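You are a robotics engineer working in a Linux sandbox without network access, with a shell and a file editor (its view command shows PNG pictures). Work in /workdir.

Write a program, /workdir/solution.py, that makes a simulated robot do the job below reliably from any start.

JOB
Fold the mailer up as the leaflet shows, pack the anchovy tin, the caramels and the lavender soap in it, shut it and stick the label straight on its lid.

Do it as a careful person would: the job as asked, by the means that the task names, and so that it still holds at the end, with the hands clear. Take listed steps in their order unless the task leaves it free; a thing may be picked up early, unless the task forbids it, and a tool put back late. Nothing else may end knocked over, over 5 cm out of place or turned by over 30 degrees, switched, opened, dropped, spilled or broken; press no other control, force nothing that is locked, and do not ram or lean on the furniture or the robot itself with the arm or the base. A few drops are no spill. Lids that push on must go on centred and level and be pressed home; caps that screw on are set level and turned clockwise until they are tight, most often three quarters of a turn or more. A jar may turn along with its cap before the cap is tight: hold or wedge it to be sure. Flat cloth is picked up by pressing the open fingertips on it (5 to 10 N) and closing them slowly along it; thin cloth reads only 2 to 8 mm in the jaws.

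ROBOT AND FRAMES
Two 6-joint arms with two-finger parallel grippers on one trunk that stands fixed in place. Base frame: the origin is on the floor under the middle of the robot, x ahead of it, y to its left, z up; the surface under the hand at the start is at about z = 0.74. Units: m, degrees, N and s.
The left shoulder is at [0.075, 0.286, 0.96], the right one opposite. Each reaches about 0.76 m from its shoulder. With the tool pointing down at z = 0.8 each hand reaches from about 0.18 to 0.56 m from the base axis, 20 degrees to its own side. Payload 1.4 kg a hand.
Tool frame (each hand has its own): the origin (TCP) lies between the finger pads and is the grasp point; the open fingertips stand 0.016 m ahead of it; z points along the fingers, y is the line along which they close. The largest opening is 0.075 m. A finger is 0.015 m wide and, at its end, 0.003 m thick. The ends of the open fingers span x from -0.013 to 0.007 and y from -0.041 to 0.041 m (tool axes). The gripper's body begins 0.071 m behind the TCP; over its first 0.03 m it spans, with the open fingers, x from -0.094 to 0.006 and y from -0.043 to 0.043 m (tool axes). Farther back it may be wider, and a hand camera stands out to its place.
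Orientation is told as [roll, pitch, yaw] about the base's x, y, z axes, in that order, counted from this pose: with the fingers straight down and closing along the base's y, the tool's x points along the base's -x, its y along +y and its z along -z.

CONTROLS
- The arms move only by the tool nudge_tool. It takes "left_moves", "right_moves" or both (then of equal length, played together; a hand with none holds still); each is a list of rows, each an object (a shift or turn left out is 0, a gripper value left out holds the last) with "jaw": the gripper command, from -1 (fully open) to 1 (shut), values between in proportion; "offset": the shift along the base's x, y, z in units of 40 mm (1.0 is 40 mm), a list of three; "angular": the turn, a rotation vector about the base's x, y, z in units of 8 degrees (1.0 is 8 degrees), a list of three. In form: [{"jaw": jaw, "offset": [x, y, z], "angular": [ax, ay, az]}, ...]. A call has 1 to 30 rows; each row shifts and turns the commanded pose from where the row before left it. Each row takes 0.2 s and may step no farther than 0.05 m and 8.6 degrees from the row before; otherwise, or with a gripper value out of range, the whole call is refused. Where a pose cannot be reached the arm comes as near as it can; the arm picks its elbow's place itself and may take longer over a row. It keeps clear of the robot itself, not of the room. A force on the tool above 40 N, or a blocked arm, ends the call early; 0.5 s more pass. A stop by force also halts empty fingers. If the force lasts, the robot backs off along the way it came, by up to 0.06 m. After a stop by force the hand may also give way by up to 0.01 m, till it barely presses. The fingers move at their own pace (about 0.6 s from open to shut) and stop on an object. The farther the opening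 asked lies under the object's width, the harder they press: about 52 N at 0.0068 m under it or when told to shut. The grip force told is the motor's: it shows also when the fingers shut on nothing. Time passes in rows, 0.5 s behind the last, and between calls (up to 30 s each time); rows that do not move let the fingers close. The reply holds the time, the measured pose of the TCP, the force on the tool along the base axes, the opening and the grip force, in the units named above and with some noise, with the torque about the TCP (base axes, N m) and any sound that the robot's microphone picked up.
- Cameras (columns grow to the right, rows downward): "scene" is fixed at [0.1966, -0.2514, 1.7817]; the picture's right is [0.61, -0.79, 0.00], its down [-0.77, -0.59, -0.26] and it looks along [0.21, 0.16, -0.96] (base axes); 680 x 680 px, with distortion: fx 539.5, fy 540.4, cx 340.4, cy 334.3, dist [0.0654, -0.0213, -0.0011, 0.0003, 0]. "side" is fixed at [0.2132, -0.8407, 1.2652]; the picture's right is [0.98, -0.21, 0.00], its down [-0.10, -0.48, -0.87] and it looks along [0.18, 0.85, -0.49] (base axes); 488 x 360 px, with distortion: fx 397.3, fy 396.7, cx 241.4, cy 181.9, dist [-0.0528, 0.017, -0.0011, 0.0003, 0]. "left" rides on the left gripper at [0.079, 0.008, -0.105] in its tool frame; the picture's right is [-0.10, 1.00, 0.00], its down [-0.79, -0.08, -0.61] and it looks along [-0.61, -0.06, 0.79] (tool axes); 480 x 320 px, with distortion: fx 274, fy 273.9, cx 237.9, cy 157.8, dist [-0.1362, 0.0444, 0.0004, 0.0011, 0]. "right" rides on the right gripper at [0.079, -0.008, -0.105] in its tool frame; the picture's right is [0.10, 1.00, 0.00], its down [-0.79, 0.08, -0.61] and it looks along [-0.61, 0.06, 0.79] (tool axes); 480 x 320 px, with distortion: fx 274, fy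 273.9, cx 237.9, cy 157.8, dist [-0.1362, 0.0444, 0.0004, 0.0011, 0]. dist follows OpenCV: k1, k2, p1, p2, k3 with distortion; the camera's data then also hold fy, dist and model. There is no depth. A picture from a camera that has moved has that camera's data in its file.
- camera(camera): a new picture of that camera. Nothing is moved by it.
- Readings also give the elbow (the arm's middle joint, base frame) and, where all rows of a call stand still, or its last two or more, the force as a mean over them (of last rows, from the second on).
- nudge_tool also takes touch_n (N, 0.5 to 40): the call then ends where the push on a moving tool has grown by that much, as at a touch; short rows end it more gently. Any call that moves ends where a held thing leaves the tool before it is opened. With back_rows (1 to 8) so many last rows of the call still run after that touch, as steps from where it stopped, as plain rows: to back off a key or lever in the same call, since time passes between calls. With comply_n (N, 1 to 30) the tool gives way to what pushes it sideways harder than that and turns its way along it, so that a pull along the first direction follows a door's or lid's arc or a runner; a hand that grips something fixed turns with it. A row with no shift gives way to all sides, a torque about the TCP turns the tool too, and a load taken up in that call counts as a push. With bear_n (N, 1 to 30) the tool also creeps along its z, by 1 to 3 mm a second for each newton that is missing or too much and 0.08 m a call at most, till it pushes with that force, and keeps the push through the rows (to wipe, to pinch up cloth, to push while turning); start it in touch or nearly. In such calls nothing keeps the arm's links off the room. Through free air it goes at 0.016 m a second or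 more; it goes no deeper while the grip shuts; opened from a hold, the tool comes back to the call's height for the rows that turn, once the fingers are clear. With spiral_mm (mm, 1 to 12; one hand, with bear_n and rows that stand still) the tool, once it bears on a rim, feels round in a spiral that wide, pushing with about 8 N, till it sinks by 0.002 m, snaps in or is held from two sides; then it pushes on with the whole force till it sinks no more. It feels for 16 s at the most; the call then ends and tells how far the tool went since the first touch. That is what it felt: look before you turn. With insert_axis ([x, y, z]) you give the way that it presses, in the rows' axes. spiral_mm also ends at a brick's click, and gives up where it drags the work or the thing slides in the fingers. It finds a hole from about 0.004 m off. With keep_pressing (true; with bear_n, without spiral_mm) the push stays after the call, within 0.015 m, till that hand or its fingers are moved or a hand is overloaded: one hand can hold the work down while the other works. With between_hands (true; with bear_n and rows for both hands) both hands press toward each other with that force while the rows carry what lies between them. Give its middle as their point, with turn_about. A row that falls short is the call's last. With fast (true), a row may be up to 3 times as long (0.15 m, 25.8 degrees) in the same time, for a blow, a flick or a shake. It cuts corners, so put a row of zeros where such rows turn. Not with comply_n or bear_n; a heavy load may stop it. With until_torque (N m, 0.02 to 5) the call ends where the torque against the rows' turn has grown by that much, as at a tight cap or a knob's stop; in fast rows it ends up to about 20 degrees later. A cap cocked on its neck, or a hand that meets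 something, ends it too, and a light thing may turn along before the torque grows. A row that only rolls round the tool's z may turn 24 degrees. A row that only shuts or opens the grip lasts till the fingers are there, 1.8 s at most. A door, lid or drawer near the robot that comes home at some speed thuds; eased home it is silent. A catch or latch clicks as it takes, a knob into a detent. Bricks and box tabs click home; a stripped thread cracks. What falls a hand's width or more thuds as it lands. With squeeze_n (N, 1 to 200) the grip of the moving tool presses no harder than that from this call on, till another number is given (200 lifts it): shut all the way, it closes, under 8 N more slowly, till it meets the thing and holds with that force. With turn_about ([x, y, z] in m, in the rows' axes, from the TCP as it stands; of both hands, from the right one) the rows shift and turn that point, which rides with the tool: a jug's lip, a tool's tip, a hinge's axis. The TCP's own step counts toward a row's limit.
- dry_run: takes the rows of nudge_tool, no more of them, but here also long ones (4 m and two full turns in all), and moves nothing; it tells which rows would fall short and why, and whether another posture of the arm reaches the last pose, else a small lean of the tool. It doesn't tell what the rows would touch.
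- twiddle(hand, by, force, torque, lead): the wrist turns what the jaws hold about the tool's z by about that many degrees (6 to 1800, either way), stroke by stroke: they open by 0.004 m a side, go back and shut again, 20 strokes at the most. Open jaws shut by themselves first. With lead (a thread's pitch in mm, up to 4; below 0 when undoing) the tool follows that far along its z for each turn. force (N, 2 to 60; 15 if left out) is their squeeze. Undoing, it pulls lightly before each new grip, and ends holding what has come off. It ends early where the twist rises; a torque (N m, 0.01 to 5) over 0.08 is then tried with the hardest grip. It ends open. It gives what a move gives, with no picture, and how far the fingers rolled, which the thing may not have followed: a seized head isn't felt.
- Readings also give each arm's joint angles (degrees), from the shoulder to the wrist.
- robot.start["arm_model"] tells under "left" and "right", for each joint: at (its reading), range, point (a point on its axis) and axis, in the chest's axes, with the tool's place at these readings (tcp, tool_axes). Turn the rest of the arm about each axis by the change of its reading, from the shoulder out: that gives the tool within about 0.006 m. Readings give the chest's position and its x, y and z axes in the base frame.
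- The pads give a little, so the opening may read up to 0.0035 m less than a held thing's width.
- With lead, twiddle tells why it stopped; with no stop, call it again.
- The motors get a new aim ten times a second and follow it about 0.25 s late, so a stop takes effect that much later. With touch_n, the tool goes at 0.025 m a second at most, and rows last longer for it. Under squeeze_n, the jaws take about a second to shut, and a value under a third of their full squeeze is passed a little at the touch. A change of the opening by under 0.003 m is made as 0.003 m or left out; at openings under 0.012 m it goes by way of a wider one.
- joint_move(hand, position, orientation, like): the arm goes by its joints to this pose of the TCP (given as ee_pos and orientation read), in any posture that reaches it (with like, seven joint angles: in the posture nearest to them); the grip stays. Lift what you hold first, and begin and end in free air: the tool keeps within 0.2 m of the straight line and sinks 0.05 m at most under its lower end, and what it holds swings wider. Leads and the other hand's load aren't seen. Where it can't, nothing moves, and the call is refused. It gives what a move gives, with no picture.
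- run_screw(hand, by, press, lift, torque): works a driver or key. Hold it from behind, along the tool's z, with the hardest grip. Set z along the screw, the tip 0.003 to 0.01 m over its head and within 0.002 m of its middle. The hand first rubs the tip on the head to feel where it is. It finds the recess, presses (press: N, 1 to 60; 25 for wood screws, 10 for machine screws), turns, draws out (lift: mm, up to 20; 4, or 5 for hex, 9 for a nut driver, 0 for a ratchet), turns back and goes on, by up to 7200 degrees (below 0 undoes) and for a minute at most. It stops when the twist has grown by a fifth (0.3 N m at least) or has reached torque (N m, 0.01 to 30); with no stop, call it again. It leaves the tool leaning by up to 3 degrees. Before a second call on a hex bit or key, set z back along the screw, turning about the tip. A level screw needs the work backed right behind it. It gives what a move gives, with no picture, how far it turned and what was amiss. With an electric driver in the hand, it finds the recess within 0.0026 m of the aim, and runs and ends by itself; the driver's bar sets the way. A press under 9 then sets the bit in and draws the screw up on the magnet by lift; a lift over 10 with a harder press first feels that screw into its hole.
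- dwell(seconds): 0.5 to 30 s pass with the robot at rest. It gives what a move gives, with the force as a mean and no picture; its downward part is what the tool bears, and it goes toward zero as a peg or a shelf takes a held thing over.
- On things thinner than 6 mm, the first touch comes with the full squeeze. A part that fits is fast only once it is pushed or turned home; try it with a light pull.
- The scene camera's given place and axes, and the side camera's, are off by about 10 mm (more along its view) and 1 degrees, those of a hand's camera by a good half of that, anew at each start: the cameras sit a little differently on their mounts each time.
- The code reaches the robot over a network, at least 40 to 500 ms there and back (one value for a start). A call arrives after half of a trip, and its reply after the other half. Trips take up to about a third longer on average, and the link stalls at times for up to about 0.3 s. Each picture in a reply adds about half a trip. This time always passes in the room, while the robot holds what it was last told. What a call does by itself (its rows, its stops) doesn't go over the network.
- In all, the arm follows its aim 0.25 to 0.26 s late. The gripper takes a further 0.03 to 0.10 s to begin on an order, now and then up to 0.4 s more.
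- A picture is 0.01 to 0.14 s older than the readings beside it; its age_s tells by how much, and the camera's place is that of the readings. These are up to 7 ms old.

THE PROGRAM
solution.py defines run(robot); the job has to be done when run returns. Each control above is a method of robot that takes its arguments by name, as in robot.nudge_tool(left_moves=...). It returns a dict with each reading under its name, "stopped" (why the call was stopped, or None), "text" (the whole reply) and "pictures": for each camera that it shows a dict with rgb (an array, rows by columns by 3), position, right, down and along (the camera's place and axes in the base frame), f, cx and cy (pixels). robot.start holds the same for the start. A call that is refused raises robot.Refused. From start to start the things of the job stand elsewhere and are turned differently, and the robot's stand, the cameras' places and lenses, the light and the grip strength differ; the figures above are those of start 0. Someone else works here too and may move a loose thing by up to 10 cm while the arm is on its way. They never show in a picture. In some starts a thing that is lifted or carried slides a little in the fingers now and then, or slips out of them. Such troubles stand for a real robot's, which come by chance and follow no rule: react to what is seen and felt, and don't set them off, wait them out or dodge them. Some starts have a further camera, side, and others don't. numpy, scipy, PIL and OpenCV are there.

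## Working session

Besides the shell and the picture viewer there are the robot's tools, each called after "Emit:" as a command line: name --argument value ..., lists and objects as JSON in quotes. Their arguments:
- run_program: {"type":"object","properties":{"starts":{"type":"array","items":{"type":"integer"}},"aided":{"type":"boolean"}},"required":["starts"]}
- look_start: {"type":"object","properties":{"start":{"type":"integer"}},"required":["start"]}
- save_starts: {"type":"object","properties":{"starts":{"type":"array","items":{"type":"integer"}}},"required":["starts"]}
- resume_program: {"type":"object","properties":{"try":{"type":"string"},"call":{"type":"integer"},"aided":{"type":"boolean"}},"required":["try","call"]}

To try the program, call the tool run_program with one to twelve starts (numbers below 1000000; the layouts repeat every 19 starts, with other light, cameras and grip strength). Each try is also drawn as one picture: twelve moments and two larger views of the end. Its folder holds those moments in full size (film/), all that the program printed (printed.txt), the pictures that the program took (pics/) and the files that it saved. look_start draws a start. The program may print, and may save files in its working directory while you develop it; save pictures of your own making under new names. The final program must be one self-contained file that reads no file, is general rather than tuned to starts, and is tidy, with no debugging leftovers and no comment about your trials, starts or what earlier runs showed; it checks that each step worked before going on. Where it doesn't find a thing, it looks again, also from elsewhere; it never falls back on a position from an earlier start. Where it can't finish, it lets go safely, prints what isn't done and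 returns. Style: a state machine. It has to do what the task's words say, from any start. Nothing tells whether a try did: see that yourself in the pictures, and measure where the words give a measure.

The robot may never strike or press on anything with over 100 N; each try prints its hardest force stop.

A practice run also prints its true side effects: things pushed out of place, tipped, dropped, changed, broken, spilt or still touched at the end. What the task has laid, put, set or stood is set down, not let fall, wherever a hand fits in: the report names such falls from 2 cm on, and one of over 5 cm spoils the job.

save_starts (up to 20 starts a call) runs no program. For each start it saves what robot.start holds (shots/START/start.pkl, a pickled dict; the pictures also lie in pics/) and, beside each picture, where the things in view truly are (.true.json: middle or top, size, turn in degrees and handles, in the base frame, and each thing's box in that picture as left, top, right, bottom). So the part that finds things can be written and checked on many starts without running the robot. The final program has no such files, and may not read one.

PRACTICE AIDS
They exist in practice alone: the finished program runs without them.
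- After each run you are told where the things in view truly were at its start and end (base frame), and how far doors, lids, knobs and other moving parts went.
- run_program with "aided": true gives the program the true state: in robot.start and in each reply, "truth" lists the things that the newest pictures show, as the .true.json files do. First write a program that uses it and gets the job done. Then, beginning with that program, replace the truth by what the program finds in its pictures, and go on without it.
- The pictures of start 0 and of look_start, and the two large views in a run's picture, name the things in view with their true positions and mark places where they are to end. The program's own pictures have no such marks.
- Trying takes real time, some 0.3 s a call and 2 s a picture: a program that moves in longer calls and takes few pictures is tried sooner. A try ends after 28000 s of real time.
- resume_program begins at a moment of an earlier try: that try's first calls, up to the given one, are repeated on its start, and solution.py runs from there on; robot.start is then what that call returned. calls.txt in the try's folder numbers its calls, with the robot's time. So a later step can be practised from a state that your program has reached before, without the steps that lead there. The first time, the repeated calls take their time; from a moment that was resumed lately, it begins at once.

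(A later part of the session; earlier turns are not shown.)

```bash
cd /workdir; ls; ls runs | tail -5; cat src/a_motion.py
```

```text
dev
pics
runs
shots
solution.py
src
start0
017_start5
018_start5
019_start5
020_start5
021_start5
import numpy as np
import cv2
from scipy.optimize import least_squares
from scipy.spatial.transform import Rotation

HANDS = ("left", "right")
SIDE = {"left": 1.0, "right": -1.0}
TABLE = 0.74
OPEN, SHUT = -1.0, 1.0


class Trouble(Exception):
    """A step that could not be done."""


# ---------------------------------------------------------------- geometry

def unit(v):
    v = np.asarray(v, float)
    return v / np.linalg.norm(v)


def turn(v):
    """Rotation matrix of a rotation vector."""
    return cv2.Rodrigues(np.asarray(v, float))[0]


def rx(degrees):
    return turn([np.radians(degrees), 0, 0])


def ry(degrees):
    return turn([0, np.radians(degrees), 0])


def rz(degrees):
    return turn([0, 0, np.radians(degrees)])


def frame(p=(0, 0, 0), R=np.eye(3)):
    T = np.eye(4)
    T[:3, :3] = R
    T[:3, 3] = p
    return T


def inverse(T):
    return frame(-T[:3, :3].T @ T[:3, 3], T[:3, :3].T)


def place(T, points):
    return np.asarray(points, float) @ T[:3, :3].T + T[:3, 3]


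def gap(A, B):
    """Shift and rotation vector that lead from pose B to pose A."""
    R = A[:3, :3] @ B[:3, :3].T
    axis = np.array([R[2, 1] - R[1, 2], R[0, 2] - R[2, 0], R[1, 0] - R[0, 1]]) / 2
    sine = np.sqrt(axis @ axis)
    angle = np.arctan2(sine, (np.trace(R) - 1) / 2)
    if angle > 3.0:
        return np.r_[A[:3, 3] - B[:3, 3], Rotation.from_matrix(R).as_rotvec()]
    return np.r_[A[:3, 3] - B[:3, 3], axis * (angle / sine if sine > 1e-9 else 1.0)]


def moved(T, step):
    return frame(T[:3, 3] + step[:3], turn(step[3:]) @ T[:3, :3])


def shifted(T, shift):
    return frame(T[:3, 3] + shift, T[:3, :3])


def wrap(degrees, period=360.0):
    return (degrees + period / 2) % period - period / 2


def heading(T):
    return np.degrees(np.arctan2(T[1, 0], T[0, 0]))


def on_table(x, y, yaw):
    return frame([x, y, TABLE], rz(yaw))


DOWN = np.diag([-1.0, 1.0, -1.0])
TIP = np.array([0.001, 0.0, 0.016])


def aim(yaw=0.0, ahead=0.0, leftward=0.0):
    """Tool axes: fingers down, turned by yaw, then swung so that they point ahead and to the left."""
    return turn(np.radians([leftward, -ahead, 0])) @ rz(yaw) @ DOWN


def tip_at(point, R, tip=TIP):
    """The tool pose that puts a point of the tool, by default its tip, on a point."""
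    return frame(np.asarray(point, float) - R @ tip, R)


def line(A, B, step=0.03, swing=5.0):
    d = gap(B, A)
    n = int(max(1, np.ceil(np.linalg.norm(d[:3]) / step), np.ceil(np.degrees(np.linalg.norm(d[3:])) / swing)))
    a, b = place(A, TIP), place(B, TIP)
    return [tip_at(a + (b - a) * k / n, turn(d[3:] * k / n) @ A[:3, :3]) for k in range(1, n + 1)]


# ---------------------------------------------------------------- arms

JOINTS = [0, 1, 3, 4, 5, 6]
FRICTION = np.radians([0.35, 1.35, 1.15, 0.85, 0.8, 0.85])
SAG = np.radians([0.0, 0.0, 0.3, -0.1, 0.0, 0.0])
STIFFNESS = np.array([80.0, 80, 80, 10, 10, 10])
WRIST_SAG = np.radians([0, 0, 0, 1.0, 1.5, 0])
# Errors of an arm: joint zeros, gear ratios, give under weight, backlash, foot, camera mount.
ERROR_SIZES = np.r_[[0.03] * 6, [0.012] * 6, [0, 0.002, 0.003, 0.01, 0.01, 0], [0.002] * 6,
                    [0.003] * 3, [0.006] * 3, [0.005] * 3, [0.01] * 3] + 1e-9


class Arm:
    """Kinematics of one arm, its calibration, and the state of its command."""

    contact = TIP

    def __init__(self, name, start):
        model, chest = start["arm_model"][name], np.array(start["chest position"])
        self.name = name
        self.zero = np.radians(model["at"])[JOINTS]
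        self.limits = np.radians(model["range"])[JOINTS]
        self.points = np.array(model["point"])[JOINTS] + chest
        self.axes = np.array([unit(model["axis"][j]) for j in JOINTS])
        self.tool = frame(model["tcp"] + chest, Rotation.from_matrix(np.transpose(model["tool_axes"])).as_matrix())
        self.middle = np.radians([30, 35, 85, 55, 90, 0])
        self.errors = np.zeros(len(ERROR_SIZES))
        self.lead = np.c_[-SAG, FRICTION]
        self.doubt = np.tile(np.eye(2) * np.radians(0.4) ** 2, (6, 1, 1))
        self.read(start)
        self.restart()

    def chain(self, q):
        R, t = np.eye(3), np.zeros(3)
        points, axes = np.empty((6, 3)), np.empty((6, 3))
        for j in range(6):
            points[j], axes[j] = R @ self.points[j] + t, R @ self.axes[j]
            R = R @ turn(self.axes[j] * (q[j] - self.zero[j]))
            t = points[j] - R @ self.points[j]
        return frame(t, R) @ self.tool, points, axes

    def jacobian(self, q):
        T, points, axes = self.chain(q)
        r = T[:3, 3] - points
        return T, np.vstack([(axes[:, [1, 2, 0]] * r[:, [2, 0, 1]] - axes[:, [2, 0, 1]] * r[:, [1, 2, 0]]).T, axes.T])

    def weight(self, q):
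        """Rough torque of the arm's weight about each joint."""
        T, points, axes = self.chain(q)
        centres = np.vstack([points[0], (points[1:5] + points[2:6]) / 2, place(T, [-0.035, 0, -0.11])])
        masses = 9.81 * np.array([0, 1.4, 1.0, 0.45, 0.4, 0.7])
        moments = np.cumsum((centres * masses[:, None])[::-1], 0)[::-1] - points * np.cumsum(masses[::-1])[::-1, None]
        return axes[:, 1] * moments[:, 0] - axes[:, 0] * moments[:, 1]

    def joint_errors(self, errors, q, weight, play):
        return errors[:6] + errors[6:12] * (q - self.middle) + errors[12:18] * weight + errors[18:24] * play

    def true_pose(self, errors, q, weight, play):
        foot = frame(errors[24:27], turn(errors[27:30]))
        return foot @ self.chain(q + self.joint_errors(errors, q, weight, play))[0]

    def solve(self, T, q):
        """Joint readings, near q, at which the tool truly has the pose T; None if there are none."""
        e = self.errors
        T = inverse(frame(e[24:27], turn(e[27:30]))) @ T
        scale = np.array([1, 1, 1, 0.2, 0.2, 0.2])
        q = q + self.joint_errors(e, q, self.weight(q), 0)
        for _ in range(30):
            now, J = self.jacobian(q)
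            miss, J = gap(T, now) * scale, J * scale[:, None]
            if miss @ miss < 1e-9:
                return q - self.joint_errors(e, q - e[:6], self.weight(q), 0)
            dq = np.linalg.solve(J.T @ J + 1e-6 * np.eye(6), J.T @ miss)
            q = q + dq * min(1.0, 0.4 / np.abs(dq).max())
        return None

    def room(self, q):
        """Degrees left to the nearest joint limit, or to the stretched elbow."""
        if q is None:
            return -90.0
        return np.degrees(min((q - self.limits[:, 0]).min(), (self.limits[:, 1] - q).min(), q[2] - np.radians(28)))

    def read(self, reply):
        R = Rotation.from_euler("xyz", reply[self.name + "_orientation"], degrees=True).as_matrix() @ DOWN
        self.read_pose = frame(reply[self.name + "_ee_pos"], R)
        q = np.radians(reply[self.name + "_joint angles"])[JOINTS]
        T, J = self.jacobian(q)
        trust = np.array([10, 10, 10, 1, 1, 1.0])
        J = J * trust[:, None]
        self.q = q + np.linalg.solve(J.T @ J + np.eye(6), J.T @ (gap(self.read_pose, T) * trust))
        self.opening = reply[self.name + "_opening"]
        self.force = np.array(reply[self.name + "_ft_force"])

    @property
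    def pose(self):
        return self.true_pose(self.errors, self.q, self.weight(self.q), self.play)

    @property
    def tip(self):
        return place(self.pose, TIP)

    def restart(self):
        """Take the command to stand where the arm is."""
        self.command, self.goal_q = self.read_pose.copy(), self.q.copy()
        self.play, self.push, self.before = np.zeros(6), np.zeros(3), self.q.copy()
        self.goal = self.pose

    def wanted(self):
        return self.goal_q - self.errors[18:24] * self.play

    def order(self):
        """The command that leads the joints by their friction, their sag and the push that is asked."""
        q = self.wanted()
        lead = self.lead[:, 0] + self.play * self.lead[:, 1] - WRIST_SAG * self.weight(q)
        return self.chain(q + lead + self.levers(q).T @ self.push / STIFFNESS)[0]

    def levers(self, q):
        T, points, axes = self.chain(q)
        return np.cross(axes, place(T, self.contact) - points).T

    def felt(self):
        """The force with which the tip pushes, from how far the joints are held back."""
        levers = self.levers(self.q)
        torque = (self.wanted() - self.q) * STIFFNESS + levers.T @ self.push
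        trust = 1 / (FRICTION * STIFFNESS)
        return np.linalg.lstsq(levers.T * trust[:, None], torque * trust, rcond=None)[0]

    def plan(self, path, push=None):
        """The commands for a path of true poses; push is one force to ramp to, or one for each pose."""
        push = np.zeros(3) if push is None else np.asarray(push, float)
        pushes = push if push.ndim == 2 else np.linspace(self.push, push, len(path) + 1)[1:]
        joints, q = [], self.goal_q
        for T in path:
            q = self.solve(T, q)
            if self.room(q) < 1.5:
                raise Trouble(f"the {self.name} hand can't reach {np.round(T[:3, 3], 3)}")
            joints.append(q)
        commands = []
        for T, q, self.push in zip(path, joints, pushes):
            self.play = np.clip(self.play + (q - self.goal_q) / np.radians(0.15), -1, 1)
            self.goal, self.goal_q = T, q
            commands.append(self.order())
        return commands

    def learn(self):
        """After a move in free air: refine by how much each joint has to be led."""
        miss, went = self.wanted() - self.q, self.q - self.before
        drift = np.radians(0.04 + 0.15 * min(1.0, np.abs(went).max() / 0.3)) ** 2
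        for j in range(6):
            self.doubt[j] += np.eye(2) * drift
            sliding = went[j] * self.play[j] > np.radians(0.15)
            if abs(self.play[j]) > 0.9 and (sliding or miss[j] * self.play[j] > 0) and abs(miss[j]) < 0.05:
                row = np.array([1.0, self.play[j]])
                gain = self.doubt[j] @ row / (row @ self.doubt[j] @ row + np.radians(0.13) ** 2)
                self.lead[j] += gain * miss[j]
                self.doubt[j] -= np.outer(gain, row @ self.doubt[j])

    def correct(self):
        """The command that takes up what the joints still lack."""
        miss = self.wanted() - self.q
        self.play = np.where(np.abs(miss) > np.radians([0.1, 0.15, 0.15, 0.25, 0.25, 0.4]), np.sign(miss), self.play)
        return self.order()

    def miss(self):
        return gap(self.goal, self.pose)


class Hands:
    """Moves both arms along paths of true tool poses."""

    def __init__(self, robot):
        self.robot = robot
        self.arms = {h: Arm(h, robot.start) for h in HANDS}
        self.reply = robot.start
        self.heard = ""

    def __getitem__(self, hand):
        return self.arms[hand]

    def call(self, tool, **arguments):
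        reply = getattr(self.robot, tool)(**arguments)
        if "left_ee_pos" in reply:
            self.reply = reply
            self.heard += str(reply.get("sound", ""))
            for arm in self.arms.values():
                arm.read(reply)
        return reply

    def send(self, commands, jaws=None, free=False, **options):
        """Play lists of commands, one for each hand that moves; free says that they end in free air."""
        for h in commands:
            self[h].before = self[h].q.copy()
        count = max(len(c) for c in commands.values())
        rows = {h: [] for h in commands}
        for k in range(count):
            steps = {h: gap(c[min(k, len(c) - 1)], self[h].command) for h, c in commands.items()}
            parts = int(max(max(np.linalg.norm(s[:3]) / 0.048, np.linalg.norm(s[3:]) / 0.145) for s in steps.values())) + 1
            for h, s in steps.items():
                row = {"offset": (s[:3] / parts / 0.04).tolist(), "angular": (np.degrees(s[3:]) / parts / 8).tolist()}
                if jaws and jaws.get(h) is not None:
                    row["jaw"] = float(jaws[h])
                rows[h] += [row] * parts
                self[h].command = moved(self[h].command, s)
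        for k in range(0, len(next(iter(rows.values()))), 30):
            reply = self.call("nudge_tool", **{h + "_moves": r[k:k + 30] for h, r in rows.items()}, **options)
            if reply["stopped"]:
                for h in rows:
                    self[h].restart()
                return reply["stopped"]
            if "out of reach" in reply["text"]:
                for h in rows:
                    self[h].restart()
                raise Trouble("an arm fell short of its path")
        if free:
            for h in rows:
                self[h].learn()
        return None

    def follow(self, paths, jaws=None, rest=0, pushes=None, **options):
        commands = {h: self[h].plan(path, (pushes or {}).get(h)) for h, path in paths.items()}
        return self.send({h: c + c[-1:] * rest for h, c in commands.items()}, jaws, **options)

    def go(self, hand, *poses, step=0.03, jaw=None, rest=0, push=None, **options):
        """Straight lines through the poses."""
        path = [self[hand].goal]
        for T in poses:
            path += line(path[-1], T, step)
        return self.follow({hand: path[1:]}, {hand: jaw}, rest, {hand: push}, **options)

    def press(self, hand, push, rows=3):
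        """Stay, and push with this force."""
        return self.follow({hand: [self[hand].goal] * rows}, pushes={hand: push})

    def settle(self, hand, within=0.0012, tries=3):
        """In free air: correct the command till the tip is where it should be."""
        arm = self[hand]
        for _ in range(tries):
            miss = arm.miss()
            if np.linalg.norm(miss[:3]) < within and np.linalg.norm(miss[3:]) < 0.015:
                break
            self.send({hand: [arm.correct()] * 2}, free=True)

    def limber(self):
        """Rock all joints a little, to learn their friction."""
        middle = {h: self[h].goal_q.copy() for h in HANDS}
        for sign in (1, -1, 1, -1):
            paths = {}
            for h, arm in self.arms.items():
                end = middle[h] + sign * np.radians([2, 2, -2, 2, 2, 2])
                paths[h] = [arm.true_pose(arm.errors, q, arm.weight(q), 0) for q in np.linspace(arm.goal_q, end, 5)[1:]]
            self.follow(paths, rest=1, free=True)

    def grip(self, hand, jaw, **options):
        return self.send({hand: [self[hand].command] * 2}, {hand: jaw}, **options)

    def picture(self, camera):
        return self.call("camera", camera=camera)["pictures"][camera]
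```

```bash
cd /workdir; cat src/b_mailer.py; cat src/d_fold.py; cat solution.py; cat dev/aid.py; cat dev/devrun.py; cat dev/crop.py
```

```text
# ---------------------------------------------------------------- the mailer
# Its own frame: origin under the middle of the floor panel, x toward the lid, y to the left, z up.

CARD = 0.0028
UP = np.array([0.0, 0.0, 1.0])


def mirrored(half):
    return half + [(x, -y) for x, y in half[::-1]]


def cut_blank():
    """Each panel as (parent, point on its crease, direction away from the crease, outline on the flat blank)."""
    notch = [(-120.8 + 11 * np.cos(a), 11 * np.sin(a)) for a in np.radians([22, 56, 90])]
    tuck = [(236.8, 81.5), (274, 81.5), (286, 77), (292.8, 62)]
    ear = [(61, 95), (61, 148), (103.5, 148), (117.8, 122.5), (119, 95)]
    wing = [(124, 87.5), (128, 100), (136.8, 112), (173.5, 140), (210.5, 140), (229.5, 87.5)]
    panels = {
        "floor": (None, (0, 0), (1, 0), mirrored([(-59, 98.3), (59, 98.3)])),
        "front": ("floor", (-59, 0), (-1, 0), mirrored(notch + [(-120.8, 95), (-59, 95)])),
        "back": ("floor", (59, 0), (1, 0), mirrored([(59, 95), (122.2, 95)])),
        "lid": ("back", (122.2, 0), (1, 0), mirrored([(122.2, 87.5), (236.8, 87.5)])),
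        "tuck": ("lid", (236.8, 0), (1, 0), mirrored(tuck)),
    }
    for hand, s in SIDE.items():
        sided = {
            "front ear": ("front", 95, [(-x, y) for x, y in ear]),
            "back ear": ("back", 95, ear),
            "wing": ("lid", 87.5, wing),
            "outer": ("floor", 98.3, [(-59.8, 98.3), (-59.8, 161.3), (59.8, 161.3), (59.8, 98.3)]),
            "top": (hand + " outer", 161.3, [(-56, 161.3), (-56, 168.2), (56, 168.2), (56, 161.3)]),
            "inner": (hand + " top", 168.2, [(-56, 168.2), (-53, 227), (53, 227), (56, 168.2)]),
        }
        for name, (parent, crease, outline) in sided.items():
            panels[f"{hand} {name}"] = (parent, (0, s * crease), (0, s), [(x, s * y) for x, y in outline])
    return {name: (parent, np.r_[np.array(point) / 1000, CARD / 2], np.r_[out, 0.0], np.array(outline) / 1000)
            for name, (parent, point, out, outline) in panels.items()}


PANELS = cut_blank()


def folded(angles):
    """For each panel, the pose that takes points of the flat blank to their folded place."""
    poses = {None: np.eye(4)}
    for name, (parent, point, out, _) in PANELS.items():
        R = turn(np.array([out[1], -out[0], 0]) * np.radians(angles.get(name, 0.0)))
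        poses[name] = poses[parent] @ frame(point - R @ point, R)
    return poses


# ---------------------------------------------------------------- folding

def pad(R, facing, opening=0.075):
    """The inner corner of that fingertip whose pad faces the given way."""
    return TIP - np.array([0, opening / 2, 0]) * np.sign(R[:, 1] @ facing)


def on_panel(panel, angles, x, y, off=0.0):
    """Where a point of a panel's outer face lies, or a point this far off it."""
    return place(folded(angles)[panel], [x, y, -off])


class Folder:
    """The moves that fold the mailer; all places are in the mailer's frame."""

    def __init__(self, hands):
        self.hands = hands
        self.box = np.eye(4)
        self.angles = {}

    def at(self, point, R, tip=TIP):
        return self.box @ tip_at(point, R, tip)

    def way(self, vector):
        return self.box[:3, :3] @ np.asarray(vector, float)

    def rise(self, hand, height):
        goal = self.hands[hand].goal
        self.hands.go(hand, shifted(goal, UP * max(0.0, TABLE + height - place(goal, TIP)[2])))

    def hold(self, hand, x, y, R, force=20.0, height=0.08):
        """Press the mailer down with the shut fingers."""
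        self.hands.go(hand, self.at([x, y, height], R), self.at([x, y, 0.015], R), jaw=SHUT, rest=1, free=True)
        self.hands.go(hand, self.at([x, y, CARD], R), step=0.005, push=-3 * UP)
        self.hands.press(hand, -force * UP)

    def let_go(self, hand, height=0.08):
        arm = self.hands[hand]
        self.hands.press(hand, -2 * UP)
        here = arm.pose
        self.hands.go(hand, shifted(here, 0.012 * UP), step=0.006)
        self.rise(hand, height)

    def reach_edge(self, hand, edge, inward, R, tip, force):
        """Set a fingertip on the table beside an edge, and slide it against the edge."""
        go = self.hands.go
        go(hand, self.at(edge - 0.011 * inward + 0.03 * UP, R, tip), jaw=OPEN, rest=1, free=True)
        go(hand, self.at(edge - 0.009 * inward + 0.008 * UP, R, tip), step=0.006, rest=1, free=True)
        go(hand, self.at(edge - 0.008 * inward, R, tip), step=0.003, push=-3 * UP)
        go(hand, self.at(edge, R, tip), step=0.002, push=self.way(force * inward - 3 * UP))

    def pry(self, hand, panel, edge, inward, bent, R, force, wait=3.0):
        """Lift a flat panel by the grip of a pad on its cut edge, and hold it till the creases have set a little."""
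        inward = np.r_[inward, 0.0]
        tip = pad(R, inward)
        self.reach_edge(hand, np.r_[edge, 0.0], inward, R, tip, force)
        poses = [folded({n: a * k for n, a in bent.items()})[panel] for k in np.linspace(0, 1, 13)[1:] ** 1.4]
        self.hands.follow({hand: [self.at(place(T, np.r_[edge, 0.0]), R, tip) for T in poses]},
                          pushes={hand: [self.way(force * T[:3, :3] @ inward) for T in poses]})
        self.trace("pried", hand, tip)
        self.hands.call("dwell", seconds=wait)
        self.trace("held", hand, tip)
        self.hands.go(hand, shifted(self.hands[hand].goal, self.way(-0.018 * inward)), step=0.006)

    def trace(self, text, hand=None, tip=TIP):
        pass
import sys; sys.path.insert(0,'/workdir/dev')
from aid import *
def run(robot):
    f,hs,spy=resume(robot,19,70)
    try:
        arm=hs['right'];inward=np.array([1.,0,0])
        R=aim(90,15,0);tip=pad(R,inward)
        hs.go('right',f.at([-0.132,-0.06,0.03],R,tip),jaw=OPEN,rest=1,free=True)
        f.hold('left',0.035,0.07,aim(-10,0,-25),14)
        see(f)
        hs.go('right',f.at([-0.130,-0.06,0.006],R,tip),step=0.006,rest=1,free=True);f.trace('above','right',tip)
        hs.picture('right')
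        arm.contact=tip
        hs.go('right',f.at([-0.128,-0.06,0.001],R,tip),f.at([-0.1195,-0.06,0.001],R,tip),step=0.003,push=f.way(1.5*inward));f.trace('in','right',tip)
        hs.picture('right')
        d=np.array([-0.1195,-0.06,0.001])-on_panel('front',{'front':7},-0.1208,-0.06)
        last=7
        for A in (11,15,19,23,27,32,38,45,55):
            P=[f.at(on_panel('front',{'front':a},-0.1208,-0.06)+d,R,tip) for a in np.linspace(last,A,3)[1:]];last=A
            hs.follow({'right':P},pushes={'right':f.way(1.5*inward)});hs.picture('right');f.trace(f'a {A} ft {arm.force}','right',tip)
    finally: spy.save()
from devrun import *
from sol import *
NAMES={'mailer front wall':'front','mailer back wall':'back','mailer lid':'lid','mailer tuck flap':'tuck'}
for h in HANDS:
    NAMES.update({f'mailer {h} front ear':f'{h} front ear',f'mailer {h} back ear':f'{h} back ear',f'mailer {h} lid wing':f'{h} wing',f'mailer {h} outer wall':f'{h} outer',f'mailer {h} wall top':f'{h} top',f'mailer {h} inner wall':f'{h} inner'})
def _trace(self,text,hand=None,tip=TIP):
    spy=self.hands.robot;s=''
    if hand:
        a=self.hands[hand];I=inverse(self.box)
        s=f"{hand[0]} {place(I@a.pose,tip)*1e3} miss {(place(I@a.goal,tip)-place(I@a.pose,tip))*1e3} felt {I[:3,:3]@a.felt()}"
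    print(f"[{spy.n}] {text} {s} | {spy.angles()} | {spy.box()}")
Folder.trace=_trace
def see(f,cams=('scene','side')):
    spy=f.hands.robot
    for c in cams: f.hands.picture(c)
    m=spy.truth['mailer'];f.box=on_table(*m['centre'][:2],m['yaw']+90)
    f.angles={NAMES[n]:t['now'] for n,t in spy.truth.items() if n in NAMES};f.trace('see')
def resume(robot,run,n):
    o=restore(run,n);spy=Spy(robot,n)
    f,tr=o if isinstance(o,tuple) else (Folder(o),{})
    f.hands.robot=spy;spy.truth={**tr,**spy.truth}
    return f,f.hands,spy
def keep(f): snap((f,f.hands.robot.truth),f.hands)
"""Development harness: loads src/*.py into one namespace, logs calls, snapshots for resuming."""
import glob, pickle, sys, types, os, numpy as np
def load_src():
    if 'sol' in sys.modules: return sys.modules['sol']
    m=types.ModuleType('sol');sys.modules['sol']=m
    for f in sorted(glob.glob('/workdir/src/*.py')):
        exec(compile(open(f).read(),f,'exec'),m.__dict__)
    return m
S=load_src()
np.set_printoptions(precision=1,suppress=True,linewidth=200)
class Spy:
    """Wraps the robot: counts calls, keeps truth, logs."""
    def __init__(s,robot,n=0):
        s._r=robot;s.start=robot.start;s.Refused=robot.Refused;s.n=n;s.log=[];s.truth={t['name']:t for t in robot.start.get('truth',[])};s.fresh=set(s.truth);s.hook=None
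    def __getattr__(s,name):
        def f(**kw):
            r=getattr(s._r,name)(**kw);s.n+=1
            for t in r.get('truth',[]): s.truth[t['name']]=t
            s.fresh={t['name'] for t in r.get('truth',[])}
            s.log.append(dict(n=s.n,name=name,kw=kw,r=r,extra=s.hook() if s.hook else None))
            if r.get('stopped'): print(f'   [{s.n}] STOPPED',r['stopped'])
            for l in r['text'].split('\n'):
                if l.split(':')[0] in ('sound','heard','sounds','note') or 'short' in l: print(f'   [{s.n}] >>',l[:200])
            return r
        return f
    def angles(s):
        ab=lambda n:''.join(w[0] for w in n.split()[1:]).upper()
        return ' '.join(f"{ab(n)}={t['now']:.0f}{'' if n in s.fresh else '?'}" for n,t in sorted(s.truth.items()) if 'now' in t and abs(t['now'])>0.5)
    def box(s):
        m=s.truth.get('mailer');return m and '%.0f %.0f %.0f y%.0f t%.0f'%(*np.array(m['centre'])*1e3,m['yaw']+90,m['tilt'])
    def save(s): pickle.dump(s.log,open('log.pkl','wb'))
def snap(obj,hands):
    spy=hands.robot;hands.robot=None
    pickle.dump(obj,open(f'ctx_{spy.n}.pkl','wb'));hands.robot=spy
    print(f'--- snapshot at call {spy.n}')
def restore(run,n):
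    return pickle.load(open(glob.glob(f'/workdir/runs/{run:03d}_*')[0]+f'/ctx_{n}.pkl','rb'))
def show(hs,h,msg='',B=None):
    a=hs[h];B=np.eye(4) if B is None else B
    tip=S.place(S.inverse(B),a.tip)*1e3;m=a.miss()
    print(f"[{hs.robot.n}] {msg} {h[0]} tip {tip} miss {B[:3,:3].T@m[:3]*1e3} felt {B[:3,:3].T@a.felt()} | {hs.robot.angles()} | {hs.robot.box()}")
import sys,glob,cv2,numpy as np
run,cam,x0,y0,x1,y1,k,cols=sys.argv[1],sys.argv[2],*map(int,sys.argv[3:9])
fs=sorted(glob.glob(glob.glob(f'/workdir/runs/{int(run):03d}_*')[0]+f'/pics/*_{cam}.png'));ims=[]
for f in fs:
    im=cv2.resize(cv2.imread(f)[y0:y1,x0:x1],None,fx=k,fy=k,interpolation=cv2.INTER_CUBIC);cv2.putText(im,f[-len(cam)-8:-len(cam)-5],(3,16),0,.55,(0,0,255),2);ims.append(im)
while len(ims)%cols: ims.append(ims[0]*0)
cv2.imwrite('/workdir/pics/m.png',np.vstack([np.hstack(ims[i:i+cols]) for i in range(0,len(ims),cols)]))
```

```bash
cd /workdir; ls runs/021_start5/pics; cat runs/021_start5/printed.txt; python3 dev/crop.py 21 right 80 60 400 300 2 3
```

```text
094_side.json
094_side.png
100_scene.json
100_scene.png
101_side.json
101_side.png
103_right.json
103_right.png
105_right.json
105_right.png
107_right.json
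107_right.png
110_right.json
110_right.png
112_right.json
112_right.png
114_right.json
114_right.png
116_right.json
116_right.png
118_right.json
118_right.png
121_right.json
121_right.png
123_right.json
123_right.png
125_right.json
125_right.png
[76] see  | FW=7 | 364 -7 741 y-9 t0
[77] above r [-129.6  -59.9    5.8] miss [-0.4 -0.1  0.2] felt [ 0.1 -0.1 -0.8] | FW=7 | 364 -7 741 y-9 t0
[79] in r [-117.7  -58.4    1.7] miss [-1.8 -1.6 -0.7] felt [ 1.3 -0.3 -2.3] | FW=7 | 364 -7 741 y-9 t0
[82] a 11 ft [-2.7  0.1 -4.9] r [-117.   -57.9    4.6] miss [-1.9 -2.1  0.6] felt [ 1.2 -0.4 -1.4] | FW=9 | 364 -7 741 y-9 t0
[84] a 15 ft [-2.4  0.7 -4.9] r [-116.4  -58.2    7.9] miss [-1.7 -1.8  1.6] felt [ 1.2 -0.3 -0.8] | FW=12 | 364 -7 741 y-9 t0
[86] a 19 ft [-3.   1.3 -4.9] r [-115.6  -58.1   11.2] miss [-1.2 -1.9  2.4] felt [ 1.2 -0.4 -0.7] | FW=15 | 364 -7 742 y-9 t0
[88] a 23 ft [-2.8  1.  -5.3] r [-113.9  -59.7   14.7] miss [-1.5 -0.3  3. ] felt [ 1.  -0.2  0.2] | FW=17 | 365 -8 741 y-8 t0
[90] a 27 ft [-2.4 -0.8 -5.7] r [-113.2  -60.3   17.6] miss [-0.5  0.3  4.1] felt [ 1.1 -0.2  0.1] | FW=18 | 365 -8 742 y-8 t0
[92] a 32 ft [-0.9 -0.6 -2.3] r [-106.1  -57.1   27.7] miss [-5.  -2.9 -1.3] felt [ 0.9  0.1 -0.1] | FW=9 | 367 -9 741 y-7 t0
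[94] a 38 ft [-1.9  0.  -4.3] r [-102.1  -54.9   32.1] miss [-5.4 -5.1 -0.3] felt [ 0.6 -0.5  0.4] | FW=9 | 367 -9 741 y-7 t0
[96] a 45 ft [-1.1  0.5 -4.1] r [-96.6 -55.2  37.8] miss [-6.1 -4.8 -0.2] felt [ 0.4 -0.3  0.8] | FW=9 | 367 -9 741 y-7 t0
[98] a 55 ft [-1.7  0.3 -3.5] r [-88.2 -54.9  45.5] miss [-6.4 -5.1 -0.8] felt [ 0.4 -0.5  0.4] | FW=9 | 367 -9 741 y-7 t0
```

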